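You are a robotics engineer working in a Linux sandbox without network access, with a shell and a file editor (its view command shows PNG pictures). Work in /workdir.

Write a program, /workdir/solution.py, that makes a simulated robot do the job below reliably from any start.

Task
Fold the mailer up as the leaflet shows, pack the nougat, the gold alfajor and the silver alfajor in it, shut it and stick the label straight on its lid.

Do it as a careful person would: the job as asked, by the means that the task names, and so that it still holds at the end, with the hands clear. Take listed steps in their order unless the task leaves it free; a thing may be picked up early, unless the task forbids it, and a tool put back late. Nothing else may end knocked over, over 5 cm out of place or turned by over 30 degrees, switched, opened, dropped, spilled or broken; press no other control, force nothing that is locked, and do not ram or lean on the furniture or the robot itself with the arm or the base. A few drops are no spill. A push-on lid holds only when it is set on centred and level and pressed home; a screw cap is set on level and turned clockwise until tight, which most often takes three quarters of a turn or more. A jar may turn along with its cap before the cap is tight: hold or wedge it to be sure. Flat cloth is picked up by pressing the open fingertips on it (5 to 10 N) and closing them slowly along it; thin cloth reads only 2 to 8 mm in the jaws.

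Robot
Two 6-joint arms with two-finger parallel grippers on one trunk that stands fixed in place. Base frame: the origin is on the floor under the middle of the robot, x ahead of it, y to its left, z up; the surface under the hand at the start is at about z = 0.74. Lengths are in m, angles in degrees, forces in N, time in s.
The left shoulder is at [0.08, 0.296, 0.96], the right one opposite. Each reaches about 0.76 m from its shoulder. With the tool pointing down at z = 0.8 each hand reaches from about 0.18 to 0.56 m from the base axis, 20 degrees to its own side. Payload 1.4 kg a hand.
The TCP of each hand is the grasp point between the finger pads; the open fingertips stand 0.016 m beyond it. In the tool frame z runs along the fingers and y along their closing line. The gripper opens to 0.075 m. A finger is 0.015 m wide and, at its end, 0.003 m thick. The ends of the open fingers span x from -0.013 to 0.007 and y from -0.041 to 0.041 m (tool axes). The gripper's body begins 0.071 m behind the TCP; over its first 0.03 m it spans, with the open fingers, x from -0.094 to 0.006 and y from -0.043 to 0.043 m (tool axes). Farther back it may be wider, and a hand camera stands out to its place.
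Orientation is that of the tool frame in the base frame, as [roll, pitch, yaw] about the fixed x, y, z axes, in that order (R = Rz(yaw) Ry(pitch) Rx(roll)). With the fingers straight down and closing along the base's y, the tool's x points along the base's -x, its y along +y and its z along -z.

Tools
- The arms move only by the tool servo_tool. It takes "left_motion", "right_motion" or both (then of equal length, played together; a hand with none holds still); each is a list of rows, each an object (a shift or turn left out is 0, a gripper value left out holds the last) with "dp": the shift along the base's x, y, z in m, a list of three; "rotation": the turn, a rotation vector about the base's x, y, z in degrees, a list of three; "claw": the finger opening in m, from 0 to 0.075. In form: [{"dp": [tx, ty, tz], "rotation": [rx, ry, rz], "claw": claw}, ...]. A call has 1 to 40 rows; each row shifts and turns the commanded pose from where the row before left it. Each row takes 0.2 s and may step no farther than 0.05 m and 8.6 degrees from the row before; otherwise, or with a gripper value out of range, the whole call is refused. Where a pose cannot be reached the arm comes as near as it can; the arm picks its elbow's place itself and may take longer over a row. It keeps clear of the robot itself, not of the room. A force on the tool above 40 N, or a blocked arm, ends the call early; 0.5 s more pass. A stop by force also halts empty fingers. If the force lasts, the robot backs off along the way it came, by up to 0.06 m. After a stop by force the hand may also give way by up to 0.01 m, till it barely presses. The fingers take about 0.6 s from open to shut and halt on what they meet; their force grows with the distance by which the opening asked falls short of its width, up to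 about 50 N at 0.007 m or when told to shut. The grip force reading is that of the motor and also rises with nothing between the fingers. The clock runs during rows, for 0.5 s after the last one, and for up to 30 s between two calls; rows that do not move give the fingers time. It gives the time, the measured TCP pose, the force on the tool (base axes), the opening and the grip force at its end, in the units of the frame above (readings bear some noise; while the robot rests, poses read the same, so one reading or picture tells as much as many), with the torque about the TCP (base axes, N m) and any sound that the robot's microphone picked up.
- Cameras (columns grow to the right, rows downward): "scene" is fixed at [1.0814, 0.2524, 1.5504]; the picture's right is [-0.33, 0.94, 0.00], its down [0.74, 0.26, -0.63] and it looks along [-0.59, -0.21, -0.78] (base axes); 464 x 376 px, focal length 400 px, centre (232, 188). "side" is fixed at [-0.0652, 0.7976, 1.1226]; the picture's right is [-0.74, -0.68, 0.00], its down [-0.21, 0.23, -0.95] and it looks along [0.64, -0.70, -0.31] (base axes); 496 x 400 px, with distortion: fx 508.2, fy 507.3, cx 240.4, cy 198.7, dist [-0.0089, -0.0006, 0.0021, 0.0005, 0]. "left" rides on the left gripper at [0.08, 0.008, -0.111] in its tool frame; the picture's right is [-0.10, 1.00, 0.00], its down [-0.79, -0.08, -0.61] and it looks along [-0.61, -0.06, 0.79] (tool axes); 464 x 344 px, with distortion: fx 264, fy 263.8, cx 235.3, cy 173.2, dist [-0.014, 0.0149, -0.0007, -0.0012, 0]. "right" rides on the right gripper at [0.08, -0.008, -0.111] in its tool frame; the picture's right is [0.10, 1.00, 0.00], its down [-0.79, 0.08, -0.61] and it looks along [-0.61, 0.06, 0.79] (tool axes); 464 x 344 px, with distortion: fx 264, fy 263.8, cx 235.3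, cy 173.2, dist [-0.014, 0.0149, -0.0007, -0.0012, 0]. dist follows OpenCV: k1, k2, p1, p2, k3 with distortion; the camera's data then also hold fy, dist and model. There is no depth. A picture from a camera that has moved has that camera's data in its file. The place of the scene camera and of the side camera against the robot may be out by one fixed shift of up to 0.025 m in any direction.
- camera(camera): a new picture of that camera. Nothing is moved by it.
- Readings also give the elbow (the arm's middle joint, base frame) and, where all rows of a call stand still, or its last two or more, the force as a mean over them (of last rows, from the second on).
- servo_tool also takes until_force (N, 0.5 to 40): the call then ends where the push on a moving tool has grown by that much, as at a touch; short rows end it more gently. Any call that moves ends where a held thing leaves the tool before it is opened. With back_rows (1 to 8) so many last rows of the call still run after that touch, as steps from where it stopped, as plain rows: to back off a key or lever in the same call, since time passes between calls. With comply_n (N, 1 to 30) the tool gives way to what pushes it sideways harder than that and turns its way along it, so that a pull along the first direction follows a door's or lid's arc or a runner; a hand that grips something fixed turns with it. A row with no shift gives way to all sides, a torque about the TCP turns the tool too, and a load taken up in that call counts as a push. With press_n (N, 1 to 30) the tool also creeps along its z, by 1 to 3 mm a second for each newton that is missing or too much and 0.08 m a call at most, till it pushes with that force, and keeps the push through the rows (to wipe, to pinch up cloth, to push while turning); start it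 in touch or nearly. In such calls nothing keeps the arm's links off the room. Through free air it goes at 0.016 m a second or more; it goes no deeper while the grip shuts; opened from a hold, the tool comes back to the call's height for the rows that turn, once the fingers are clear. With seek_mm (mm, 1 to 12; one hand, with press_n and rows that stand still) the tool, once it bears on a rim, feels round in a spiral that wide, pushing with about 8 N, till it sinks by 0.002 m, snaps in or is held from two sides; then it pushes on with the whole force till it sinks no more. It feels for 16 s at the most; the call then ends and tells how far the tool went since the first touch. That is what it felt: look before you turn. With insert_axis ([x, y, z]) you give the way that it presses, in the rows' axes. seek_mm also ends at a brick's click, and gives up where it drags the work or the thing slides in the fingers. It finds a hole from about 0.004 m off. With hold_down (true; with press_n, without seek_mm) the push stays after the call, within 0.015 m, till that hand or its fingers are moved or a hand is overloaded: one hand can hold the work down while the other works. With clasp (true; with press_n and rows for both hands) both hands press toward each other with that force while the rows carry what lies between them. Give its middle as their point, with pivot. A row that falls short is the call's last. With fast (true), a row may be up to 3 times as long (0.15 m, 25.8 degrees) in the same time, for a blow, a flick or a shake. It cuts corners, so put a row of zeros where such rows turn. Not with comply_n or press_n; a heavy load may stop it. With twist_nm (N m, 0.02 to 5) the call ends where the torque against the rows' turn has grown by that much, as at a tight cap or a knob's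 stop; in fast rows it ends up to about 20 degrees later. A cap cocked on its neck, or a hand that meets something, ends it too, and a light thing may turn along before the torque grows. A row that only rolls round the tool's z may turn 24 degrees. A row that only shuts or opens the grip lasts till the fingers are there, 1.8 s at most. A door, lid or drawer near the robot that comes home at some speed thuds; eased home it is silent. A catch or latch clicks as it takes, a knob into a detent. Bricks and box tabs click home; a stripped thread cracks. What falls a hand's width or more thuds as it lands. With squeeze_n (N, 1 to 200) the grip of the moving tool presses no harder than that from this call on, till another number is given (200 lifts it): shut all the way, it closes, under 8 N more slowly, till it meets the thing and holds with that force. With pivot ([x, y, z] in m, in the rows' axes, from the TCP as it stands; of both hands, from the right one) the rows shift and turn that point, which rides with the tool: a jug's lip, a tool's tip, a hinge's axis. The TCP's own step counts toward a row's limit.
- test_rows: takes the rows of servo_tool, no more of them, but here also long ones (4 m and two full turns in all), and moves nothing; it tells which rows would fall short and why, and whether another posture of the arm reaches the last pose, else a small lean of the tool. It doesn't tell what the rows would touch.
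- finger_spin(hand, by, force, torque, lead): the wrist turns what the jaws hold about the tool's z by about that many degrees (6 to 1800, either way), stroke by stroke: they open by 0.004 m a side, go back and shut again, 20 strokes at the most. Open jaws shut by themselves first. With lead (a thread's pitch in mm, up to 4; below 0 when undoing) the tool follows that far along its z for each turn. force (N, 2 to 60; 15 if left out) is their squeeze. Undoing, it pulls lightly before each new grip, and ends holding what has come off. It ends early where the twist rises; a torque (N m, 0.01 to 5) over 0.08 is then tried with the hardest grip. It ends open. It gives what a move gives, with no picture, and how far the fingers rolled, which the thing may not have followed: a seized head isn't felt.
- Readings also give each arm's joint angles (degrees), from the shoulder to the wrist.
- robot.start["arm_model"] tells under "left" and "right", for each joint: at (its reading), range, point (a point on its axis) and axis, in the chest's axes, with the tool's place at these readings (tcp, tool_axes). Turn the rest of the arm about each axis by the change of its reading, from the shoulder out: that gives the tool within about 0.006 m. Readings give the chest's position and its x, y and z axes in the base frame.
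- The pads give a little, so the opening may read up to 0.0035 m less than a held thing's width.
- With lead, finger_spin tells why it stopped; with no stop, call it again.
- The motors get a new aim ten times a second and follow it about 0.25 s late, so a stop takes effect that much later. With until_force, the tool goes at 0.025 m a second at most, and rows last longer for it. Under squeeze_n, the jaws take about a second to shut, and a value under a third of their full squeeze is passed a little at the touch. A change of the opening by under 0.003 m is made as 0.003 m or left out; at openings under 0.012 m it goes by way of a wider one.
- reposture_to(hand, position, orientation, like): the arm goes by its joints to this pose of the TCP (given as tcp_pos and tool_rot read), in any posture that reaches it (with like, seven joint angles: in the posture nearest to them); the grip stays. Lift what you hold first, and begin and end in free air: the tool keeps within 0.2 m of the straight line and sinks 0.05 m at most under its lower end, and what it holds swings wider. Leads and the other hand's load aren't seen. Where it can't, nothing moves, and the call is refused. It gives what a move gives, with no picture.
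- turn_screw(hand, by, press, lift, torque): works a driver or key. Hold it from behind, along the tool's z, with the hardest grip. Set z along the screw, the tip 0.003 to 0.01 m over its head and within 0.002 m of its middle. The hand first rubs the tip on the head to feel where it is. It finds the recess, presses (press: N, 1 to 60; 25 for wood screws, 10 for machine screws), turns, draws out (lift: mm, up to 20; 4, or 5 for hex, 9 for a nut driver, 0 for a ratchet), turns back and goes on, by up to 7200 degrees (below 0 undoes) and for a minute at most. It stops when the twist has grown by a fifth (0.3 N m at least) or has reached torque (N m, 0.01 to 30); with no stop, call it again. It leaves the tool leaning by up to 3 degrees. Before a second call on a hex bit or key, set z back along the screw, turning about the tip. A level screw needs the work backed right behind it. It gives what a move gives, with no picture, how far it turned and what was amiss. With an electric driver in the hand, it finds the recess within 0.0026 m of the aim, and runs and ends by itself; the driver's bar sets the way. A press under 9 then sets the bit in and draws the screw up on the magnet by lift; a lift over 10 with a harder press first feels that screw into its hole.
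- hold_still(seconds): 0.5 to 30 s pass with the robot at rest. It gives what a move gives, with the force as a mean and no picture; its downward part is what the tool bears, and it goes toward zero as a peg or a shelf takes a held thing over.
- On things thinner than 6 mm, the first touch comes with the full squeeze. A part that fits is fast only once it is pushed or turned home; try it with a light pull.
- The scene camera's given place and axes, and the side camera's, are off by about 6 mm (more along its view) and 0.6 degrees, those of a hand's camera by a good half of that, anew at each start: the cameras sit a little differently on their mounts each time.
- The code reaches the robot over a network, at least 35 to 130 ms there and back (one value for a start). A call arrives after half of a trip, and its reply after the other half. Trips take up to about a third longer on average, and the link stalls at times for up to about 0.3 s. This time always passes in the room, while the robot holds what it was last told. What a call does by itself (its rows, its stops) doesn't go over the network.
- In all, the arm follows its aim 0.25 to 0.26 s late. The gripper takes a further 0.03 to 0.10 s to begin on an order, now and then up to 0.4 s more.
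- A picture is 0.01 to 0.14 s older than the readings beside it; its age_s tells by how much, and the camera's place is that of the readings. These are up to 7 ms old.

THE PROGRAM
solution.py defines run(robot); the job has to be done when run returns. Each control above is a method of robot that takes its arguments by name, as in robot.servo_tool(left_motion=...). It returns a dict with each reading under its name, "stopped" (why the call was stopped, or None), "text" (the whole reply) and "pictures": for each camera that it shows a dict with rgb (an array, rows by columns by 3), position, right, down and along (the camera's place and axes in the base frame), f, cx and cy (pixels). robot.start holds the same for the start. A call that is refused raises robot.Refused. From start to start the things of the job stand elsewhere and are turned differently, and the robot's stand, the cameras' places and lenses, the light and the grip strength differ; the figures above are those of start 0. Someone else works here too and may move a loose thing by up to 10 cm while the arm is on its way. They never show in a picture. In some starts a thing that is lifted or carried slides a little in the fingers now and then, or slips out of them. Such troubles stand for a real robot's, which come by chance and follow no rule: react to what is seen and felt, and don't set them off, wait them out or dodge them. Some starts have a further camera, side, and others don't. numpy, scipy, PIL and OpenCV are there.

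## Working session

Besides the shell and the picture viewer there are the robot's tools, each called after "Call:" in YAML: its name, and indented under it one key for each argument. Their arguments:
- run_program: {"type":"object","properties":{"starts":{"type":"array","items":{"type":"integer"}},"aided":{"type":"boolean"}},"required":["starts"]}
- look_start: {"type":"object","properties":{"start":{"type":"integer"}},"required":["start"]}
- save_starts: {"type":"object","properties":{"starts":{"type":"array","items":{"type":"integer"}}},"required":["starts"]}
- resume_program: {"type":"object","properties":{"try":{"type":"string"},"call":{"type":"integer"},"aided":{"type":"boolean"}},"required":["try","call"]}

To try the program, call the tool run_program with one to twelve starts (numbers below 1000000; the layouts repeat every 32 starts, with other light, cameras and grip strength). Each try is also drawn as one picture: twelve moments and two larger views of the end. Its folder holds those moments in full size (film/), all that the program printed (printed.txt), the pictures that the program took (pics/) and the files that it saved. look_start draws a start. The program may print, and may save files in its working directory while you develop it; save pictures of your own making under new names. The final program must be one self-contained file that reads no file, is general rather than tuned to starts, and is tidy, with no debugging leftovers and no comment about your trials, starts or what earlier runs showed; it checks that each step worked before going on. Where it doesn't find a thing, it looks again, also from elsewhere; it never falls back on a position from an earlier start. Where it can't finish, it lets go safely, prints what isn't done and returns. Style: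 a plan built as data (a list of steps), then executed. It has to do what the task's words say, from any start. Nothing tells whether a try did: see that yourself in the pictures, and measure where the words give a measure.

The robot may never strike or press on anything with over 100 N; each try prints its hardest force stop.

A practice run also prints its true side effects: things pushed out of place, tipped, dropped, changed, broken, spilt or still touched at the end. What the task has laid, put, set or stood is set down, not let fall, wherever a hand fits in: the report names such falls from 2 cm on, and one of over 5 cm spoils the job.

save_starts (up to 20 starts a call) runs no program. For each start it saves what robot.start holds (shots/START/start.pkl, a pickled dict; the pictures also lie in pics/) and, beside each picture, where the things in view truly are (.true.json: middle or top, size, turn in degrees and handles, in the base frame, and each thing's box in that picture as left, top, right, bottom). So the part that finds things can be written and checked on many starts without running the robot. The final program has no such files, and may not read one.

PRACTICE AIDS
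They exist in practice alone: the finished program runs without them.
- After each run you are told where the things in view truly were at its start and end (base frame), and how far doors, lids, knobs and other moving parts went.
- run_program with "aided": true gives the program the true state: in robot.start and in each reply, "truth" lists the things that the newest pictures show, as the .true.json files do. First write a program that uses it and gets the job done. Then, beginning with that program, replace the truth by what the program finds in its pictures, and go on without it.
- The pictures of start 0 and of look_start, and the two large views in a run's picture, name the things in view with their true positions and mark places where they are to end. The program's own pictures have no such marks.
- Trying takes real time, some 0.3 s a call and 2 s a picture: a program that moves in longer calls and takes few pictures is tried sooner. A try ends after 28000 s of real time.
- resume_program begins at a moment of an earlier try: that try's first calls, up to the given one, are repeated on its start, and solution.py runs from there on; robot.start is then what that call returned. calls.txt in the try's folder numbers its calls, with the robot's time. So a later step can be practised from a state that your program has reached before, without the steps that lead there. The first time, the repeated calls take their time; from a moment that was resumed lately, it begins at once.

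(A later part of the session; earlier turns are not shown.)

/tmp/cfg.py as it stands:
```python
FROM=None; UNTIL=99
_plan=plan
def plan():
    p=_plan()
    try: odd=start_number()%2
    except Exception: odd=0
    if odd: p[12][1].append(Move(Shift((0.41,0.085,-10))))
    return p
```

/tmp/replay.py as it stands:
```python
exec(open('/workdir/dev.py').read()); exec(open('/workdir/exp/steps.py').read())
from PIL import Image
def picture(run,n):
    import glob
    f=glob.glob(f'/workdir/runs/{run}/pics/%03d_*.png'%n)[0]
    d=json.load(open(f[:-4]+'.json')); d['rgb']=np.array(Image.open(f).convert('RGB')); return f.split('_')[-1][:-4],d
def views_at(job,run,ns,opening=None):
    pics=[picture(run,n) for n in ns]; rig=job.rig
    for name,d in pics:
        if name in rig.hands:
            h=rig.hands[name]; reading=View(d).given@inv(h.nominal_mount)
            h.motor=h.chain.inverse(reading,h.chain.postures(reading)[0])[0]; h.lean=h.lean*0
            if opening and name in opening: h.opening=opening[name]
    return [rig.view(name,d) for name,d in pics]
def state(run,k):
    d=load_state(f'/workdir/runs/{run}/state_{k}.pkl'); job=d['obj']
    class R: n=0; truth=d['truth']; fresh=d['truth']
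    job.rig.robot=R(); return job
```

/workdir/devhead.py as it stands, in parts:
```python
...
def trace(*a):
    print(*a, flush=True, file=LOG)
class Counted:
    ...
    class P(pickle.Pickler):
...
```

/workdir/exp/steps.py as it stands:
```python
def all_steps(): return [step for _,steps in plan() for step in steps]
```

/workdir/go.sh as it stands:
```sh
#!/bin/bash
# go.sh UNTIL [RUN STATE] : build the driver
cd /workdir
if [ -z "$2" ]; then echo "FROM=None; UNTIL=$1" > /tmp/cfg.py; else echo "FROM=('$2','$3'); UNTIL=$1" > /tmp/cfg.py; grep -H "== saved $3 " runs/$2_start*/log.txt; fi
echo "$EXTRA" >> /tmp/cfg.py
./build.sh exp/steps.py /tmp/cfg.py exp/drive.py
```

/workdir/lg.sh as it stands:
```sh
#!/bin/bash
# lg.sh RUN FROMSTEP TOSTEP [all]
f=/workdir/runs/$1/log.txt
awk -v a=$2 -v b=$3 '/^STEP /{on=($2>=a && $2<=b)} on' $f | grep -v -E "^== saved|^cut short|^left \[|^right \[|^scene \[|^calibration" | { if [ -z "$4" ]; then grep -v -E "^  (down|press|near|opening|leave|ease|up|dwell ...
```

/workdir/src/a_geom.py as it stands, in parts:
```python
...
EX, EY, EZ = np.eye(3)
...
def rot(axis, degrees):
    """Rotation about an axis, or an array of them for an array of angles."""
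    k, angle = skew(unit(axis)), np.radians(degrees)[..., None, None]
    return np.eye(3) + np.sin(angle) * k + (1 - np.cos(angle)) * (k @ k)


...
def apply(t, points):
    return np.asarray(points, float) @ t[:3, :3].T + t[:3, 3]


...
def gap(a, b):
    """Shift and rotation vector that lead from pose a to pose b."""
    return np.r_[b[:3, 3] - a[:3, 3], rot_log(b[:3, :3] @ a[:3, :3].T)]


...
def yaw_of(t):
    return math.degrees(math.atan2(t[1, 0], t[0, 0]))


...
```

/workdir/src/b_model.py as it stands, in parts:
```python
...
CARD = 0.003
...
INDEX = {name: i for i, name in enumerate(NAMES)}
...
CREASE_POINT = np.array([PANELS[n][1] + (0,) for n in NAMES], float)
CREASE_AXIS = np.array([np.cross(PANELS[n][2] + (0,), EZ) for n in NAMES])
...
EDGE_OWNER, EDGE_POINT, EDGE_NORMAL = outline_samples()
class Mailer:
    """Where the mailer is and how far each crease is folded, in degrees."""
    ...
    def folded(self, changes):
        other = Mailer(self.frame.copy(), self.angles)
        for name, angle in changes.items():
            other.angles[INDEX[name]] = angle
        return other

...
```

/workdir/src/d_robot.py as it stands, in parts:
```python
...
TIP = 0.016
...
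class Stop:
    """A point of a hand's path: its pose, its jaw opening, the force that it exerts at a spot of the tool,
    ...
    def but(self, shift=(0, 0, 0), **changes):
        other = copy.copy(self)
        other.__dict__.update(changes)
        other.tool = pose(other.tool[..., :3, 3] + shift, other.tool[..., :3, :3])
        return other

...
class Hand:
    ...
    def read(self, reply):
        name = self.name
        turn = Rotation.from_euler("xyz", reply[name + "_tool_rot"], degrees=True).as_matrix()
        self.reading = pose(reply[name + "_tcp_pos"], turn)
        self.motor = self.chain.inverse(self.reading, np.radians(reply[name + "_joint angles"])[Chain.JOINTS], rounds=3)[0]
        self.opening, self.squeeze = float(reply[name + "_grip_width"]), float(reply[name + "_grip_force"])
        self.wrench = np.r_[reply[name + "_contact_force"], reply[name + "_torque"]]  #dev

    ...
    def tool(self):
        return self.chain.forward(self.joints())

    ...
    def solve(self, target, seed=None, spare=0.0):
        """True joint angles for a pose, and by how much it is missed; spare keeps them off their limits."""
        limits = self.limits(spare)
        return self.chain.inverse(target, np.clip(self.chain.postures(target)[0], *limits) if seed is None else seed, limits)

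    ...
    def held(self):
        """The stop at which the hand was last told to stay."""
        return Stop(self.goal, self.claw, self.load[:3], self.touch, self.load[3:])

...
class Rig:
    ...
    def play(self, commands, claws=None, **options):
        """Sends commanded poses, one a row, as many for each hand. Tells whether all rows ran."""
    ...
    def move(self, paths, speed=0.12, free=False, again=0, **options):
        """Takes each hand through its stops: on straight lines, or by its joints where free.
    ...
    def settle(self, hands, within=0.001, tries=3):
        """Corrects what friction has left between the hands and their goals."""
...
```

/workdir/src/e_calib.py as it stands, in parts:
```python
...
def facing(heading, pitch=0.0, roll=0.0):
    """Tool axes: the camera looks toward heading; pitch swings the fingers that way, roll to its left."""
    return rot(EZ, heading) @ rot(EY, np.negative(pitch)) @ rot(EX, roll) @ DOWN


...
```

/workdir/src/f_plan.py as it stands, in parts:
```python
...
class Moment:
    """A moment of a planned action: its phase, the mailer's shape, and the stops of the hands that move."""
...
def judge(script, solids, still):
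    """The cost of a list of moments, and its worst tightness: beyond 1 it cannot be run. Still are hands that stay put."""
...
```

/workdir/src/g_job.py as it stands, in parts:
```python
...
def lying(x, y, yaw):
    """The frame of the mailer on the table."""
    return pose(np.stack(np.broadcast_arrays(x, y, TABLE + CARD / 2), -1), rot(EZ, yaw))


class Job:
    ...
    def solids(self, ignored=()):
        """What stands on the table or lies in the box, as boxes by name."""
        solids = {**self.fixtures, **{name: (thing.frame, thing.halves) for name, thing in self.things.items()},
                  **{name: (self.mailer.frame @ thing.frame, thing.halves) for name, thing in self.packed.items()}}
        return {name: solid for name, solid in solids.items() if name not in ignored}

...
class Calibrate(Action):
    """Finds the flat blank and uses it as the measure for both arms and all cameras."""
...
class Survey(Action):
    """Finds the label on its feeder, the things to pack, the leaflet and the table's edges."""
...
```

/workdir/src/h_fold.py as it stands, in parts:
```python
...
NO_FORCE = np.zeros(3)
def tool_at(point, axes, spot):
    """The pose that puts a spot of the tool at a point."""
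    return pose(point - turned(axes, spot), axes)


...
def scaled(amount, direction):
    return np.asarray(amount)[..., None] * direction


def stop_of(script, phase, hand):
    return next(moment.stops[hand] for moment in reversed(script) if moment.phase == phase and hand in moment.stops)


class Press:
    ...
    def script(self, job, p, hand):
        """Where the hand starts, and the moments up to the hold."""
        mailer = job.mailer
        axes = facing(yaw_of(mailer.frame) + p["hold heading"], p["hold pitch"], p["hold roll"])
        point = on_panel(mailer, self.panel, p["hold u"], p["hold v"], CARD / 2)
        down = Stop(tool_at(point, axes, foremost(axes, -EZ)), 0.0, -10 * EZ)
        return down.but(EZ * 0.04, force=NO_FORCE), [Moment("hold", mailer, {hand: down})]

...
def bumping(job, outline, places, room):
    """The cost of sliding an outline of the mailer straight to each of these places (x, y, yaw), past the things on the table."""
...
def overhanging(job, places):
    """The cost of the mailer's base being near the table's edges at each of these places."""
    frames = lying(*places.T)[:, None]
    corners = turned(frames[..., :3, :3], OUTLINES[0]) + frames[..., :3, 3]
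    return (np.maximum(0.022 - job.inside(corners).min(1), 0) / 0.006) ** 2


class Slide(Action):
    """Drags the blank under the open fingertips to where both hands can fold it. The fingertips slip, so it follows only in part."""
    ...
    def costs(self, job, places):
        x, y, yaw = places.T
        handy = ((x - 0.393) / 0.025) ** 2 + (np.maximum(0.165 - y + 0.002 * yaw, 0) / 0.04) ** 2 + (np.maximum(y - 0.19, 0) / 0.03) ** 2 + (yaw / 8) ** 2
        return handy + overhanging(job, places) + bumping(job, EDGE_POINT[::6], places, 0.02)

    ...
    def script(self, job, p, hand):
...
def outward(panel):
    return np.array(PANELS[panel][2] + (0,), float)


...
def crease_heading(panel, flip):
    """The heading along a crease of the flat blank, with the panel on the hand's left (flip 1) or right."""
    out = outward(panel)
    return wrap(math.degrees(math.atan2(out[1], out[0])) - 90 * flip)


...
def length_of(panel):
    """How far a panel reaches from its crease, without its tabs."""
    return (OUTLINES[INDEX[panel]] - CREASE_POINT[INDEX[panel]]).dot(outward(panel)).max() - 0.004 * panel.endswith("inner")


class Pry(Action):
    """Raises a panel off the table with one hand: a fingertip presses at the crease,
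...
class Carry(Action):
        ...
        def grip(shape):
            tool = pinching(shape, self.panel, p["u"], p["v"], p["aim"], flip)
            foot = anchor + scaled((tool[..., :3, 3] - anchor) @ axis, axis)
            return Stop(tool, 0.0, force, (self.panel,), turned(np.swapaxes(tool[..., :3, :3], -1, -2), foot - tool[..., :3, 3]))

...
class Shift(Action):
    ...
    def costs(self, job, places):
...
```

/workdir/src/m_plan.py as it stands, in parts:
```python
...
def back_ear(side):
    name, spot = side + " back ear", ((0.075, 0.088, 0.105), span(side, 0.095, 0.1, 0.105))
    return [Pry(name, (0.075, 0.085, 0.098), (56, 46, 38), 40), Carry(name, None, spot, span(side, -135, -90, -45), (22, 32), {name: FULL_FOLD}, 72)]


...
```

```bash
cd /workdir; ./lg.sh 083_start1027 0 5 all | grep -E "PLAN|opening|UNFIN|key|slide" | tail -n +22 | cut -c1-170; cat > /tmp/prystat.py <<'E'
import glob,re,collections,sys
rows=[]
for f in sorted(glob.glob('/workdir/runs/07[5-9]_*/log.txt')+glob.glob('/workdir/runs/08*/log.txt')):
    L=open(f).read().split('\n'); run=f.split('/')[3]; cur=None
    for l in L:
        if l.startswith('PLAN'): cur=None
        if l.startswith('PLAN Pry'):
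            m=re.match(r"PLAN Pry (.*?) \['(\w+)', (-?1), (\d+)\].*worst (\S+).* along=(\S+) pitch=(\S+) end pitch=(\S+)",l)
            cur=dict(run=run,panel=m[1],hand=m[2],flip=int(m[3]),roll=int(m[4]),pitch=float(m[7]),end=float(m[8]),op=[]); rows.append(cur)
        elif cur is not None and l.startswith('  opening'): cur['op']+=[float(x) for x in l.split()[1:]]
rows=[r for r in rows if r['op']]
g=collections.defaultdict(list)
for r in rows:
    if r['op'][1]<0.0612 and 'ear' in r['panel']: continue
    empty=r['op'][1]-0.023
    res='miss' if len(r['op'])==2 else 'lost' if r['op'][2]<empty+0.0045 else 'ok'
    r['res']=res; g[r['panel'],r['hand'],r['flip'],r['roll']].append(res)
for k,v in sorted(g.items()): print(k,collections.Counter(v))
by=collections.defaultdict(list)
for r in rows:
    if 'res' in r: by[r['run'],r['panel']].append(r)
for k,v in by.items():
    if sum(r['res']!='ok' for r in v)>=2: print(k,int(k[0].split('start')[1])%32,' '.join('%s%s%d/p%d:%s'%(r['hand'][0],'+' if r['flip']>0 else '-',r['roll'],r['pitch'],r['res']) for r in v))
E
python3 /tmp/prystat.py | cut -c1-330
```

```text
PLAN Pry right back ear ['right', -1, 38] worst 0.04 7 side=0.727 along=0.0823 pitch=12.3 end pitch=39.1 call 166
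  opening 0.0387 0.061799999999999994
UNFINISHED 5 the step Pry did not work
slide 3.9 3.9 [  0.41   0.1  -12.  ]
PLAN Pry right back ear ['right', -1, 38] worst 0.27 7 side=-0.462 along=0.075 pitch=12.8 end pitch=40 call 185
  opening 0.0395 0.061799999999999994
PLAN Pry right back ear ['left', -1, 56] worst 0.08 3 side=0.802 along=0.0761 pitch=14 end pitch=2.28 call 199
  opening 0.0398 0.061799999999999994
PLAN Pry right back ear ['right', -1, 38] worst 0.02 7 side=-0.382 along=0.0816 pitch=12.5 end pitch=37.5 call 215
  opening 0.038 0.061798471164699484
PLAN Pry right back ear ['right', -1, 38] worst 1.01 9 side=-0.379 along=0.075 pitch=14 end pitch=40 call 231
  key leave ['right'] [(1.01, 2), (0.0, 0), (0.0, 0)] []
  opening 0.0405 0.061799999999999994
PLAN Pry right back ear ['right', -1, 38] worst 0.03 7 side=0.937 along=0.0815 pitch=14 end pitch=39.1 call 245
  opening 0.039 0.061799999999999994
PLAN Pry right back ear ['right', -1, 38] worst 0.03 7 side=0.14 along=0.0821 pitch=13.1 end pitch=39.1 call 259
  opening 0.0385 0.061799999515215524
PLAN Pry right back ear ['right', -1, 38] worst 0.08 7 side=-0.0868 along=0.0782 pitch=14 end pitch=40 call 273
  opening 0.0395 0.061799999999999994
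PLAN Pry right back ear ['right', -1, 38] worst 0.61 7 side=-0.137 along=0.075 pitch=14 end pitch=40 call 287
  opening 0.039 0.06179949565256407
UNFINISHED 5 the step Pry did not work
slide 4.4 3.9 [  0.41   0.1  -12.  ]
PLAN Pry right back ear ['right', -1, 38] worst 0.03 7 side=-0.381 along=0.0817 pitch=12.6 end pitch=38.5 call 306
  opening 0.0395 0.061799999999999994
PLAN Pry right back ear ['left', -1, 56] worst 1.60 9 side=-0.0517 along=0.075 pitch=14 end pitch=2.01 call 320
  key leave ['left'] [(1.6, 2), (0.0, 0), (0.0, 0)] []
PLAN Pry right back ear ['left', -1, 56] worst 1.60 9 side=0.0902 along=0.075 pitch=14 end pitch=1.99 call 320
  key leave ['left'] [(1.6, 2), (0.0, 0), (0.0, 0)] []
UNFINISHED 5 the hands cannot get at it
slide 4.5 3.9 [  0.41   0.1  -12.  ]
PLAN Pry right back ear ['left', -1, 38] worst 1.62 9 side=0.213 along=0.075 pitch=14 end pitch=1.98 call 325
  key leave ['left'] [(1.62, 2), (0.0, 0), (0.0, 0)] []
PLAN Pry right back ear ['left', -1, 46] worst 1.62 9 side=0.384 along=0.075 pitch=14 end pitch=1.99 call 325
  key leave ['left'] [(1.62, 2), (0.0, 0), (0.0, 0)] []
UNFINISHED 5 the hands cannot get at it
('front', 'left', -1, 40) Counter({'lost': 3})
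('front', 'left', -1, 48) Counter({'lost': 73, 'ok': 45, 'miss': 2})
('front', 'left', 1, 48) Counter({'lost': 2})
('front', 'right', 1, 48) Counter({'lost': 10, 'ok': 3})
('left back ear', 'left', 1, 56) Counter({'ok': 25, 'lost': 18, 'miss': 2})
('right back ear', 'left', -1, 56) Counter({'lost': 29, 'ok': 20, 'miss': 5})
('right back ear', 'right', -1, 38) Counter({'miss': 14, 'lost': 3, 'ok': 2})
('right back ear', 'right', -1, 46) Counter({'lost': 1})
('075_start194', 'front') 2 r+48/p11:lost r+48/p12:ok r+48/p14:lost
('075_start197', 'front') 5 l-48/p2:ok l-48/p2:lost l-48/p3:lost
('075_start198', 'front') 6 l-48/p2:lost l-48/p1:lost l-48/p2:ok l-48/p2:ok l-48/p2:lost
('075_start202', 'front') 10 l-48/p1:lost l-48/p2:lost r+48/p4:lost
('075_start203', 'front') 11 l-48/p1:lost l-48/p2:ok l-48/p2:lost
('075_start215', 'front') 23 l+48/p-12:lost l-48/p10:lost l-48/p7:lost
('076_start192', 'left back ear') 0 l+56/p1:lost l+56/p2:lost
('076_start195', 'right back ear') 3 r-38/p11:lost r-38/p10:miss r-38/p11:ok
('076_start198', 'front') 6 l-48/p1:lost l-48/p2:lost l-48/p1:lost l-48/p2:lost l-48/p1:lost l-48/p1:lost l-48/p2:lost l-48/p2:lost l-48/p2:lost l-48/p1:lost l-48/p1:lost l-48/p2:lost l-48/p2:lost l-48/p2:lost l-48/p1:lost l-48/p1:lost l-48/p1:lost l-48/p2:ok l-40/p1:lost
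('076_start203', 'front') 11 l-48/p1:lost l-48/p2:miss l-48/p1:ok l-48/p1:lost
('076_start205', 'left back ear') 13 l+56/p2:lost l+56/p1:lost
('076_start215', 'left back ear') 23 l+56/p1:miss l+56/p2:miss l+56/p2:ok
('076_start222', 'right back ear') 30 l-56/p11:miss l-56/p12:miss l-56/p11:ok
('076_start251', 'front') 27 l-48/p2:lost r+48/p2:ok r+48/p2:lost
('078_start256', 'right back ear') 0 l-56/p5:lost l-56/p5:lost
('078_start256', 'front') 0 l-48/p2:lost l-48/p2:lost l-48/p2:lost
('078_start262', 'right back ear') 6 l-56/p2:lost l-56/p2:lost
('078_start262', 'front') 6 l-48/p1:lost l-48/p1:ok l-48/p2:lost
('078_start267', 'right back ear') 11 l-56/p14:miss r-46/p9:lost l-56/p14:ok
('078_start269', 'front') 13 l-48/p2:ok l-48/p1:lost l-48/p4:lost
('078_start277', 'front') 21 l-48/p1:lost l-48/p2:ok l-48/p2:lost l-48/p1:lost l-48/p1:lost
('078_start279', 'front') 23 l+48/p-9:lost l-48/p7:ok l-48/p6:lost
('083_start1025', 'right back ear') 1 l-56/p8:lost l-56/p5:lost l-56/p5:ok
('083_start1026', 'right back ear') 2 l-56/p6:lost l-56/p4:lost l-56/p3:ok
('083_start1027', 'right back ear') 3 r-38/p11:miss r-38/p11:miss r-38/p13:lost r-38/p12:lost r-38/p11:miss l-56/p14:lost r-38/p12:miss r-38/p12:miss r-38/p12:miss l-56/p14:miss r-38/p12:miss r-38/p14:miss r-38/p14:miss r-38/p13:miss r-38/p14:miss r-38/p14:miss r-38/p12:miss
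('083_start1028', 'front') 4 l-48/p2:lost l-48/p1:ok l-48/p1:lost
('083_start1029', 'right back ear') 5 l-56/p4:lost l-56/p4:ok l-56/p2:lost
('083_start1029', 'front') 5 l-48/p2:lost l-48/p2:ok l-48/p1:lost l-40/p5:lost
('083_start1031', 'front') 7 l-48/p1:lost l-48/p1:lost l-48/p2:ok l-48/p1:lost
('083_start1032', 'right back ear') 8 l-56/p4:lost l-56/p2:lost l-56/p1:ok
('083_start1032', 'front') 8 l-48/p2:miss l-48/p2:ok l-48/p2:lost
('083_start1033', 'front') 9 l-48/p2:lost l-48/p1:lost
```

View /workdir/runs/083_start1027/film.png

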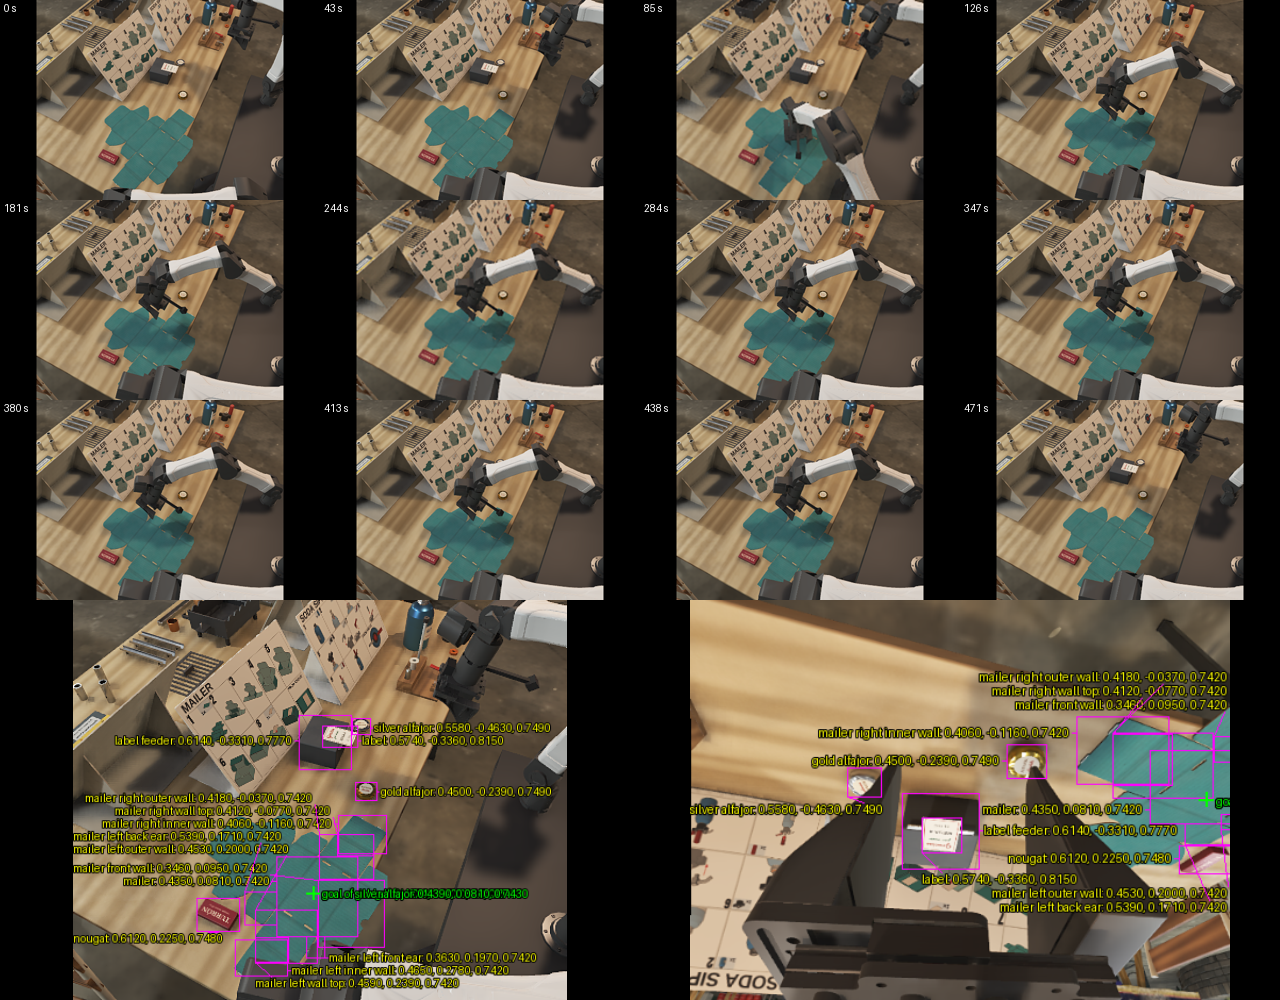

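```bash
cd /workdir; ls runs/083_start1027/ runs/078_start259 runs/076_start195 | head -40; sed -n 66,81p src/h_fold.py; grep -n "def save\|def load" -A14 devhead.py | head -60; grep -h "^slide" runs/083*/log.txt | head -0; for r in runs/083_*; do echo $r $(grep -m1 bounds $r/log.txt) $(grep -m1 "PLAN Pry right back" $r/log.txt | cut -c25-140) $(grep -m1 -A8 "PLAN Pry right back" $r/log.txt | grep -m1 -o "M\[.*"); done
```

```text
runs/076_start195:
calls.txt
film.png
log.txt
printed.txt
solution.py
state_2.pkl

runs/078_start259:
calls.txt
film.png
log.txt
printed.txt
solution.py
state_17.pkl
state_2.pkl

runs/083_start1027/:
calls.txt
film.png
log.txt
printed.txt
solution.py
def bumping(job, outline, places, room):
    """The cost of sliding an outline of the mailer straight to each of these places (x, y, yaw), past the things on the table."""
    now = vec(*job.mailer.frame[:2, 3], yaw_of(job.mailer.frame))
    frames = lying(*np.moveaxis(now + np.multiply.outer((0, 0.3, 0.6, 1), places - now), -1, 0))
    posts = {name: (frame, halves + EZ * (name in job.things)) for name, (frame, halves) in job.solids(job.packed).items()}
    clear = distances(outline @ np.swapaxes(frames[..., :3, :3], -1, -2) + frames[..., None, :3, 3], posts).min(-2)
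    return ((np.maximum(np.minimum(clear[0], room) - clear[1:], 0) / 0.007) ** 2 + (np.maximum(np.minimum(clear[0], 0.006) - clear[1:], 0) / 0.002) ** 2).sum((0, 2))


def overhanging(job, places):
    """The cost of the mailer's base being near the table's edges at each of these places."""
    frames = lying(*places.T)[:, None]
    corners = turned(frames[..., :3, :3], OUTLINES[0]) + frames[..., :3, 3]
    return (np.maximum(0.022 - job.inside(corners).min(1), 0) / 0.006) ** 2


26:def save(obj, tag):
27-    while os.path.exists('state_%s.pkl' % tag): tag += 'x'
28-    rig = obj if isinstance(obj, Rig) else obj.rig
29-    r = rig.robot; rig.robot = None
30-    d = {'obj': obj, 'n': r.n, 'truth': r.truth}
31-    import copyreg, io
32-    class P(pickle.Pickler):
33-        def reducer_override(self, o):
34-            if type(o).__name__ in DEVCLASSES and not isinstance(o, type):
35-                return (getattr, (_Ref(type(o).__name__), 'blank'), o.__dict__)
36-            if isinstance(o, _Ref): return (__import__('operator').itemgetter(0), ([o],))
37-            return NotImplemented
38-        def persistent_id(self, o):
39-            return o.name if isinstance(o, _Ref) else None
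40-    P(open('state_%s.pkl' % tag, 'wb')).dump(d); rig.robot = r
--
47:def load_state(path):
48-    class U(pickle.Unpickler):
49-        def persistent_load(self, name): return _Ref(name)
50-    return U(open(path, 'rb')).load()
51:def load(robot, path):
52-    d = load_state(path); obj = d['obj']; rig = obj if isinstance(obj, Rig) else obj.rig
53-    rig.robot = Counted(robot, d['n']); rig.robot.truth = {**d['truth'], **rig.robot.truth}
54-    return obj
55-def short(n):
56-    return ''.join({'left':'L','right':'R','front':'f','back':'b','outer':'o','inner':'i','top':'t','ear':'e','wall':'','lid':'lid','wing':'w','tuck':'','flap':'flap','mailer':''}.get(w,w) for w in n.split())
57-WATCH=[]
58-def angles(rig):
59-    T=rig.robot.fresh; m=T.get('mailer')
60-    return ' '.join('%s%.0f'%(short(k),t['now']) for k,t in sorted(T.items()) if 'now' in t and abs(t['now'])>=0.5 and (abs(t['now']-90)>2.5 or 'lid' in k or 'flap' in k))+''.join(' %s%s'%(k[:4],t['centre']) for k,t in T.items() if k in WATCH)+(' M%s %.0f'%(m['centre'],m['yaw']+90) if m else '')
61-def tip_at(point, axes, at=(0, 0, 0.0146)):
62-    return pose(np.asarray(point) - axes @ np.asarray(at, float), axes)
63-TRUE_NAME={'front':'mailer front wall','back':'mailer back wall','lid':'mailer lid','flap':'mailer tuck flap'}
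64-for _s in SIDES: TRUE_NAME.update({f'{_s} front ear':f'mailer {_s} front ear',f'{_s} back ear':f'mailer {_s} back ear',f'{_s} outer':f'mailer {_s} outer wall',f'{_s} top':f'mailer {_s} wall top',f'{_s} inner':f'mailer {_s} inner wall',f'{_s} wing':f'mailer {_s} lid wing'})
65-def true_pose(m): return pose([*m['centre'][:2],0.7415],rot(EZ,m['yaw']+90))
runs/083_start1020 bounds [0.235 0.47 ] [0.615 0.065] ['left', -1, 56] cost 0.00 worst 0.00 1 side=-0.15 along=0.085 pitch=2.08 end pitch=1.77 call 56 M[0.401, 0.186, 0.741] -1
runs/083_start1024 bounds [0.305 0.5 ] [0.715 0.065] ['left', -1, 56] cost 0.01 worst 0.00 1 side=0.347 along=0.0847 pitch=4.58 end pitch=3.23 call 56 M[0.371, 0.199, 0.741] 4
runs/083_start1025 bounds [0.285 0.42 ] [0.7 0.01] ['left', -1, 56] cost 0.06 worst 0.02 1 side=-0.544 along=0.0836 pitch=8.32 end pitch=1.56 call 92 M[0.395, 0.133, 0.742] -1
runs/083_start1026 bounds [0.335 0.455] [0.745 0.01 ] ['left', -1, 56] cost 0.03 worst 0.01 1 side=0.224 along=0.0847 pitch=6.83 end pitch=1.32 call 92 M[0.406, 0.182, 0.741] -2
runs/083_start1027 bounds [0.32 0.38] [ 0.72 -0.05] ['right', -1, 38] cost 0.45 worst 0.04 7 side=0.0524 along=0.0826 pitch=11.1 end pitch=38.6 call 56 M[0.427, 0.079, 0.741] -10
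runs/083_start1028 bounds [0.235 0.475] [0.63 0.04] ['left', -1, 56] cost 0.01 worst 0.01 1 side=0.15 along=0.0845 pitch=4.33 end pitch=2.35 call 80 M[0.397, 0.163, 0.741] 0
runs/083_start1029 bounds [0.24 0.475] [0.905 0.29 ] ['left', -1, 56] cost 0.01 worst 0.00 1 side=-0.173 along=0.0843 pitch=4.97 end pitch=2.12 call 80 M[0.406, 0.182, 0.741] 2
runs/083_start1030 bounds [0.24 0.45] [0.675 0.04 ] ['left', -1, 56] cost 0.00 worst 0.00 1 side=-0.225 along=0.0852 pitch=2.37 end pitch=1.53 call 56 M[0.39, 0.206, 0.741] 3
runs/083_start1031 bounds [0.285 0.47 ] [0.695 0.035] ['left', -1, 56] cost 0.01 worst 0.00 1 side=-1 along=0.0847 pitch=3.97 end pitch=2.1 call 92 M[0.406, 0.166, 0.741] 0
runs/083_start1032 bounds [0.29 0.41] [ 0.7 -0.03] ['left', -1, 56] cost 0.01 worst 0.01 1 side=0.254 along=0.0848 pitch=4.1 end pitch=2.46 call 92 M[0.385, 0.18, 0.742] 3
runs/083_start1033 bounds [0.285 0.475] [0.69 0.07] ['left', -1, 56] cost 0.01 worst 0.00 1 side=0.646 along=0.0847 pitch=4.89 end pitch=1.05 call 80 M[0.405, 0.165, 0.742] 1
runs/083_start1034 bounds [0.245 0.295] [ 0.65 -0.12] ['left', -1, 56] cost 0.03 worst 0.01 1 side=0.382 along=0.0845 pitch=6.3 end pitch=1.33 call 93 M[0.369, 0.139, 0.742] -8
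```

```bash
cd /workdir; ./go.sh 99; ls runs/*/state_2.pkl | wc -l; ls runs/*/state_*.pkl | wc -l; cat /tmp/dryall.py | head -60; cat > /tmp/p3.py <<'E'
exec(open('/tmp/replay.py').read())
job=state('078_start259',2)
print(job.corner,{n:t.frame[:2,3].round(3) for n,t in job.things.items()},job.mailer.frame[:2,3],yaw_of(job.mailer.frame))
s=Slide(); P=s.PLACES; c=s.costs(job,P); o=overhanging(job,P); b=bumping(job,EDGE_POINT[::6],P,0.02)
for k in np.argsort(c)[:10]: print(P[k].round(3),c[k].round(1),o[k].round(1),b[k].round(1))
job.mailer=Mailer(lying(0.427,0.079,-10))
pry=back_ear('right')[0]; hand=job.rig.left
for pitch in (2,8,14):
    sc=pry.script(job,{'side':np.array([1.]),'along':np.array([0.078]),'pitch':np.array([pitch*1.]),'end pitch':np.array([2.])},hand,-1,56)
    print(pitch,[(m.phase,round(float(judge([m],job.solids(),[])[1][0]),2)) for m in sc])
E
python3 /tmp/p3.py
```

```text
63
337
exec(open('/workdir/exp/offline.py').read().split("if __name__")[0])
import sys
QUIET=True
trace=lambda *a: None
def put_hands(job,sc):
    for m in sc:
        if m.phase=='later': continue
        job.mailer=m.mailer
        for h,st in m.stops.items(): h.motor=h.solve(st.tool)[0]-h.offset; h.goal=st.tool; h.claw=float(st.claw); h.load=st.load(); h.touch=st.touch
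def shift(job,a):
    M=a.goal@inv(job.mailer.frame); job.mailer=Mailer(a.goal,job.mailer.angles)
    for h in job.kept: h.goal=M@h.goal; h.motor=h.solve(h.goal)[0]-h.offset
    return '%s(%.2f %.2f %.0f)'%(type(a).__name__,*a.goal[:2,3],yaw_of(a.goal))
def dry_step(job,a,skip=False):
    nm=type(a).__name__
    if isinstance(a,(Calibrate,Survey,Smooth,Stick,Inspect)): return
    if isinstance(a,Release): job.kept=[h for h in job.kept if h.name not in a.names]; return
    if isinstance(a,(Slide,Shift)): return None if a.done(job) else shift(job,a)
    if isinstance(a,Move):
        if a.done(job): return
        r=dry_step(job,Keep()); r+=' Move'+shift(job,a.shift); job.kept=[]; return r
    if isinstance(a,Drag):
        out=[]
        while not a.done(job) and len(out)<5:
            w,p,way=job.plan(a); job.things[a.name].frame=pose(way[1])@job.things[a.name].frame; out.append('%.2f%s'%(w,way[1][:2].round(2)))
        return 'Drag '+','.join(out) if out else None
    if a.done(job): return
    if skip and isinstance(a,(Pry,Carry)) and not getattr(a,'keep',0):
        job.mailer=job.mailer.folded({a.panel:a.enough+4}) if isinstance(a,Pry) else a.rest(job.mailer); return
    worst,p,way=job.plan(a); sc=a.script(job,p,*way)
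    if worst>VERB:
        globals()['trace']=print; print('>>',nm,getattr(a,'panel',''),[getattr(w,'name',w) for w in way],{k:round(v,3) for k,v in p.items()}); judge.verbose=worst-0.1; judge(sc,job.solids(a.ignores),job.kept); judge.verbose=False; globals()['trace']=lambda *a: None
    if isinstance(a,Pick):
        h=way[0]; h.grip=inv(stop_of(sc,'around',h).tool)@job.things[a.name].frame; h.carries=job.things.pop(a.name)
    if isinstance(a,Put):
        h=way[0]; job.packed[a.name]=Thing(a.name,job.rest(h.carries,a.place)); h.carries=None
    put_hands(job,sc)
    if isinstance(a,Pry): job.mailer=job.mailer.folded({a.panel:a.enough+4})
    if isinstance(a,Enter): job.mailer=job.mailer.folded({'lid':30,**dict.fromkeys(WINGS,88)})
    if getattr(a,'keep',0) or isinstance(a,(Keep,Hold)): job.kept.append(way[0])
    return '%s%s %.2f%s'%(nm[:5],way[0].name[0] if way else '',worst,'!' if worst>1 else '')
VERB=1.05
if __name__=='__main__':
  skip=sys.argv[1]=='skip'
  for s in map(int,sys.argv[2:]):
    job=layout_job(s); out=[dry_step(job,a,skip) for a in all_steps()]
    print('L',s,' '.join(o for o in out if o),flush=True)
[0.33 0.38] {'nougat': array([0.595, 0.238]), 'gold alfajor': array([ 0.44 , -0.232]), 'silver alfajor': array([ 0.552, -0.454])} [0.4281 0.091 ] -12.877925260619705
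[ 0.42   0.085 -8.   ] 4.7 0.0 0.0
[ 0.41   0.085 -8.   ] 5.4 1.4 0.0
[  0.42    0.085 -12.   ] 5.5 0.1 0.0
[ 0.41  0.07 -4.  ] 5.5 0.1 0.0
[  0.42   0.1  -12.  ] 5.7 0.1 1.1
[ 0.43   0.085 -8.   ] 5.8 0.0 0.0
[ 0.41   0.085 -4.   ] 5.9 0.1 1.9
[ 0.42  0.07 -8.  ] 6.1 0.0 0.0
[ 0.42  0.07 -4.  ] 6.1 0.0 0.0
[  0.43    0.085 -12.   ] 6.4 0.0 0.0
2 [('start', 9.93), ('near', 9.25), ('press', 9.17), ('press', 9.17), ('roll', 5.55), ('roll', 2.76), ('roll', 0.0), ('roll', 0.0), ('roll', 0.0), ('leave', 0.0), ('leave', 0.0), ('leave', 2.59), ('leave', 10.75)]
8 [('start', 6.75), ('near', 6.03), ('press', 5.94), ('press', 5.94), ('roll', 2.3), ('roll', 0.0), ('roll', 0.0), ('roll', 0.0), ('roll', 0.0), ('leave', 0.0), ('leave', 0.0), ('leave', 0.0), ('leave', 7.59)]
14 [('start', 3.23), ('near', 2.51), ('press', 2.42), ('press', 2.42), ('roll', 0.0), ('roll', 0.0), ('roll', 0.0), ('roll', 0.0), ('roll', 0.0), ('leave', 0.0), ('leave', 0.0), ('leave', 0.0), ('leave', 4.08)]
```

```bash
cd /workdir; cat >> /tmp/p3.py <<'E'
print()
for place in ((0.427,0.079,-10),(0.41,0.085,-8),(0.425,0.11,-20),(0.43,0.12,-28)):
  job.mailer=Mailer(lying(*place)); print(place)
  for hand,roll in ((job.rig.right,38),(job.rig.left,56)):
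    for pitch in (2,6,10):
        sc=pry.script(job,{'side':np.array([1.]),'along':np.array([0.075]),'pitch':np.array([pitch*1.]),'end pitch':np.array([40. if hand.side<0 else 2.])},hand,-1,roll)
        print('  ',hand.name,pitch,' '.join('%s %.1f'%(m.phase[:2],float(judge([m],job.solids(),[])[1][0])) for m in sc), np.degrees(hand.solve(sc[2].stops[hand].tool[0])[0]).round())
job.mailer=Mailer(lying(0.4281,0.091,-12.9))
P=np.array(list(itertools.product(np.arange(0.35, 0.455, 0.01), np.arange(0.04, 0.235, 0.015), range(-32, 13, 4))))
o=overhanging(job,P)+bumping(job,EDGE_POINT[::6],P,0.02)
ear=apply(lying(*P.T)[0],(0,0,0))
ears=np.array([apply(f,(0.08,-0.12,0)) for f in lying(*P.T)])
for h in (job.rig.left,job.rig.right):
    d=np.linalg.norm((ears-h.chain.points[0])[:,:2],axis=1)
    for k in np.argsort(d+o*0.01)[:5]: print(h.name,P[k].round(3),d[k].round(3),o[k].round(1))
E
python3 /tmp/p3.py | tail -42
```

```text
2 [('start', 9.93), ('near', 9.25), ('press', 9.17), ('press', 9.17), ('roll', 5.55), ('roll', 2.76), ('roll', 0.0), ('roll', 0.0), ('roll', 0.0), ('leave', 0.0), ('leave', 0.0), ('leave', 2.59), ('leave', 10.75)]
8 [('start', 6.75), ('near', 6.03), ('press', 5.94), ('press', 5.94), ('roll', 2.3), ('roll', 0.0), ('roll', 0.0), ('roll', 0.0), ('roll', 0.0), ('leave', 0.0), ('leave', 0.0), ('leave', 0.0), ('leave', 7.59)]
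14 [('start', 3.23), ('near', 2.51), ('press', 2.42), ('press', 2.42), ('roll', 0.0), ('roll', 0.0), ('roll', 0.0), ('roll', 0.0), ('roll', 0.0), ('leave', 0.0), ('leave', 0.0), ('leave', 0.0), ('leave', 4.08)]

(0.427, 0.079, -10)
   right 2 st 0.0 ne 0.0 pr 0.0 pr 0.0 ro 2.3 ro 3.9 ro 2.5 ro 1.1 ro 0.0 le 0.0 le 0.0 le 3.7 le 0.0 [28. 71. 45. 61. 88. 38.]
   right 6 st 0.0 ne 0.0 pr 0.0 pr 0.0 ro 0.0 ro 2.2 ro 1.3 ro 0.1 ro 0.0 le 0.0 le 0.0 le 2.3 le 0.0 [28. 66. 53. 54. 91. 39.]
   right 10 st 0.0 ne 0.0 pr 0.0 pr 0.0 ro 0.0 ro 0.0 ro 0.0 ro 0.0 ro 0.0 le 0.0 le 0.0 le 0.5 le 0.0 [29. 62. 62. 47. 93. 39.]
   left 2 st 9.5 ne 8.8 pr 8.8 pr 8.8 ro 5.1 ro 2.3 ro 0.0 ro 0.0 ro 0.0 le 0.0 le 0.0 le 2.2 le 10.3 [38. 82. 21. 70. 94. 28.]
   left 6 st 7.5 ne 6.8 pr 6.7 pr 6.7 ro 3.1 ro 0.2 ro 0.0 ro 0.0 ro 0.0 le 0.0 le 0.0 le 0.4 le 8.4 [38. 82. 21. 68. 96. 28.]
   left 10 st 5.2 ne 4.5 pr 4.4 pr 4.4 ro 0.0 ro 0.0 ro 0.0 ro 0.0 ro 0.0 le 0.0 le 0.0 le 0.0 le 6.0 [39. 82. 21. 67. 98. 28.]
(0.41, 0.085, -8)
   right 2 st 0.0 ne 0.0 pr 0.0 pr 0.0 ro 1.2 ro 2.9 ro 1.5 ro 0.0 ro 0.0 le 0.0 le 0.0 le 2.7 le 0.0 [29. 68. 49. 58. 88. 37.]
   right 6 st 0.0 ne 0.0 pr 0.0 pr 0.0 ro 0.0 ro 1.0 ro 0.0 ro 0.0 ro 0.0 le 0.0 le 0.0 le 1.1 le 0.0 [30. 64. 57. 52. 91. 38.]
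   right 10 st 0.0 ne 0.0 pr 0.0 pr 0.0 ro 0.0 ro 0.0 ro 0.0 ro 0.0 ro 0.0 le 0.0 le 0.0 le 0.0 le 0.0 [31. 60. 65. 45. 93. 39.]
   left 2 st 7.2 ne 6.5 pr 6.4 pr 6.4 ro 2.6 ro 0.0 ro 0.0 ro 0.0 ro 0.0 le 0.0 le 0.0 le 0.0 le 8.0 [38. 82. 21. 72. 94. 30.]
   left 6 st 5.3 ne 4.6 pr 4.5 pr 4.5 ro 0.0 ro 0.0 ro 0.0 ro 0.0 ro 0.0 le 0.0 le 0.0 le 0.0 le 6.1 [38. 82. 21. 71. 96. 30.]
   left 10 st 3.0 ne 2.3 pr 2.2 pr 2.2 ro 0.0 ro 0.0 ro 0.0 ro 0.0 ro 0.0 le 0.0 le 0.0 le 0.0 le 3.9 [39. 82. 21. 70. 98. 30.]
(0.425, 0.11, -20)
   right 2 st 0.0 ne 0.0 pr 0.0 pr 0.0 ro 0.3 ro 3.6 ro 4.2 ro 5.2 ro 6.0 le 5.4 le 5.5 le 4.3 le 0.0 [31. 65. 56. 55. 89. 51.]
   right 6 st 0.0 ne 0.0 pr 0.0 pr 0.0 ro 0.0 ro 2.4 ro 3.5 ro 4.8 ro 6.0 le 5.4 le 5.5 le 3.3 le 0.0 [32. 62. 61. 50. 92. 52.]
   right 10 st 0.0 ne 0.0 pr 0.0 pr 0.0 ro 0.0 ro 0.8 ro 2.7 ro 4.4 ro 6.0 le 5.4 le 5.5 le 2.4 le 0.0 [33. 59. 67. 45. 96. 53.]
   left 2 st 4.6 ne 3.9 pr 3.8 pr 3.8 ro 1.7 ro 0.0 ro 0.0 ro 0.0 ro 0.0 le 0.0 le 0.0 le 0.0 le 5.4 [38. 82. 21. 74. 94. 18.]
   left 6 st 2.6 ne 1.9 pr 1.8 pr 1.8 ro 0.0 ro 0.0 ro 0.0 ro 0.0 ro 0.0 le 0.0 le 0.0 le 0.0 le 3.4 [38. 82. 21. 72. 96. 18.]
   left 10 st 0.0 ne 0.0 pr 0.0 pr 0.0 ro 0.0 ro 0.0 ro 0.0 ro 0.0 ro 0.0 le 0.0 le 0.0 le 0.0 le 0.5 [39. 72. 41. 59. 97. 18.]
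(0.43, 0.12, -28)
   right 2 st 0.0 ne 0.0 pr 0.0 pr 0.0 ro 0.0 ro 2.9 ro 4.9 ro 7.1 ro 9.3 le 8.8 le 8.8 le 4.2 le 0.0 [32. 61. 63. 51. 90. 60.]
   right 6 st 0.0 ne 0.0 pr 0.0 pr 0.0 ro 0.0 ro 2.0 ro 4.3 ro 6.9 ro 9.3 le 8.8 le 8.8 le 3.5 le 0.0 [33. 59. 67. 48. 93. 61.]
   right 10 st 0.0 ne 0.0 pr 0.0 pr 0.0 ro 0.0 ro 0.6 ro 3.8 ro 6.6 ro 9.3 le 8.8 le 8.8 le 2.8 le 0.0 [34. 57. 71. 44. 97. 62.]
   left 2 st 2.4 ne 1.7 pr 1.7 pr 1.7 ro 0.0 ro 0.0 ro 0.0 ro 0.0 ro 2.1 le 2.0 le 2.0 le 0.2 le 3.2 [39. 82. 21. 75. 94. 11.]
   left 6 st 0.0 ne 0.0 pr 0.0 pr 0.0 ro 0.0 ro 0.0 ro 0.0 ro 0.0 ro 2.1 le 2.0 le 2.0 le 0.0 le 1.0 [39. 73. 40. 63. 95. 11.]
   left 10 st 0.0 ne 0.0 pr 0.0 pr 0.0 ro 0.0 ro 0.0 ro 0.0 ro 0.0 ro 2.1 le 2.0 le 2.0 le 0.0 le 0.0 [40. 66. 53. 52. 96. 11.]
left [  0.43   0.1  -16.  ] 0.534 0.1
left [  0.42   0.1  -16.  ] 0.526 1.3
left [  0.42    0.085 -12.   ] 0.541 0.1
left [  0.43    0.085 -16.   ] 0.544 0.0
left [  0.42   0.1  -12.  ] 0.532 1.3
right [  0.42   0.04 -16.  ] 0.452 1.3
right [  0.42    0.055 -12.   ] 0.469 0.1
right [  0.42    0.055 -16.   ] 0.459 1.3
right [  0.43    0.055 -16.   ] 0.468 0.6
right [  0.42   0.07 -12.  ] 0.476 0.1
```

```bash
cd /workdir; sed -n 136,140p src/h_fold.py; cat > /tmp/x_pry.py <<'E'
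class PryTest(Pry):
    tries=99
    def __init__(self):
        Pry.__init__(self,'right back ear',(0.075,0.08,0.085),(15,),40)
        self.todo=[(p,t) for t in (1.2,-0.7,2.8,0.3,-1.6,2.0) for p in (2,7,12)]
    def done(self,job): return not self.todo
    def ways(self,job): return [(job.rig.right,-1,15)]
    def ranges(self,job,*way):
        p,t=self.todo[0]; self.TILTS=(t,)
        return {'side':(1,1),'along':self.along,'pitch':(p,p),'end pitch':(17,17)}
    def script(self,job,p,hand,flip,roll):
        mailer, out, i = job.mailer, outward(self.panel), INDEX[self.panel]
        frame, begin = mailer.frame[:3, :3], 0
        reach = length_of(self.panel); opening = min(0.075, reach + 0.013)
        spare = float(np.clip(opening - reach, 0.0045, 0.007))
        tilt = math.degrees(CARD / opening) + self.TILTS[0]
        pivot = apply(mailer.frame, CREASE_POINT[i] + scaled(p['along'], np.abs(np.cross(out, EZ))) + out * (reach + spare - opening) + EZ * CARD / 2)
        def stop(angle, claw):
            pitch = p["pitch"] + (p["end pitch"] - p["pitch"]) * angle/roll
            axes = frame @ rot(CREASE_AXIS[i], angle - tilt) @ facing(crease_heading(self.panel, flip), pitch)
            tip = np.stack(np.broadcast_arrays(np.clip(pitch * 0.002, -0.007, 0.007), -flip * claw / 2, TIP), -1)
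            return Stop(tool_at(pivot, axes, tip), claw, -self.PRESS * EZ, ("all", "table"), tip)
        down=stop(0,opening); wide=down.but(force=NO_FORCE)
        return [Moment("start", mailer, {hand: wide.but(EZ * 0.045, touch=(self.panel,))}), Moment("near", mailer, {hand: wide.but(EZ * 0.007)}),
                Moment("press", mailer, {hand: wide}), Moment("press", mailer, {hand: down}),
                *(Moment("roll", mailer.folded({self.panel: begin + angle}), {hand: stop(angle, opening - spare - 0.002)}) for angle in (7.5,15)),
                Moment('back',mailer,{hand:stop(7,opening)}),Moment('back',mailer,{hand:down}),Moment('back',mailer,{hand:wide}),Moment('back',mailer,{hand:wide.but(EZ*0.045)})]
    def run(self,job,script,hand,flip,roll):
        rig=job.rig; p,t=self.todo.pop(0)
        opening = stop_of(script, "press", hand).claw; empty=opening-0.023
        job.play(script, "near", 0.08); rig.settle([hand], 0.001, 2); job.play(script, "press", 0.03)
        e=np.degrees(gap(hand.goal,hand.tool())[3:])
        rig.grip(hand, empty, squeeze_n=self.SQUEEZE); a=hand.opening; b=0
        if a>empty+0.003:
            job.play(script,'roll',0.08,jaws=False); b=hand.opening
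            rig.grip(hand, opening, squeeze_n=200); job.play(script,'back',0.1)
        else: rig.move({hand: [hand.held().but(force=NO_FORCE), script[0].stops[hand]]}, 0.08, squeeze_n=200)
        trace('RESULT',p,t,round(a,4),round(b,4),e.round(1))
def plan(): return [('a',[Calibrate(),Survey(),Slide(),Calibrate(),Slide(8)]),('b',[PryTest()])]
E
EXTRA="$(cat /tmp/x_pry.py)" ./go.sh 6
```

```text
def set_after(peak):
    """The angle that a crease keeps after it was held at the peak."""
    return 0.63 * (peak - 10)
```

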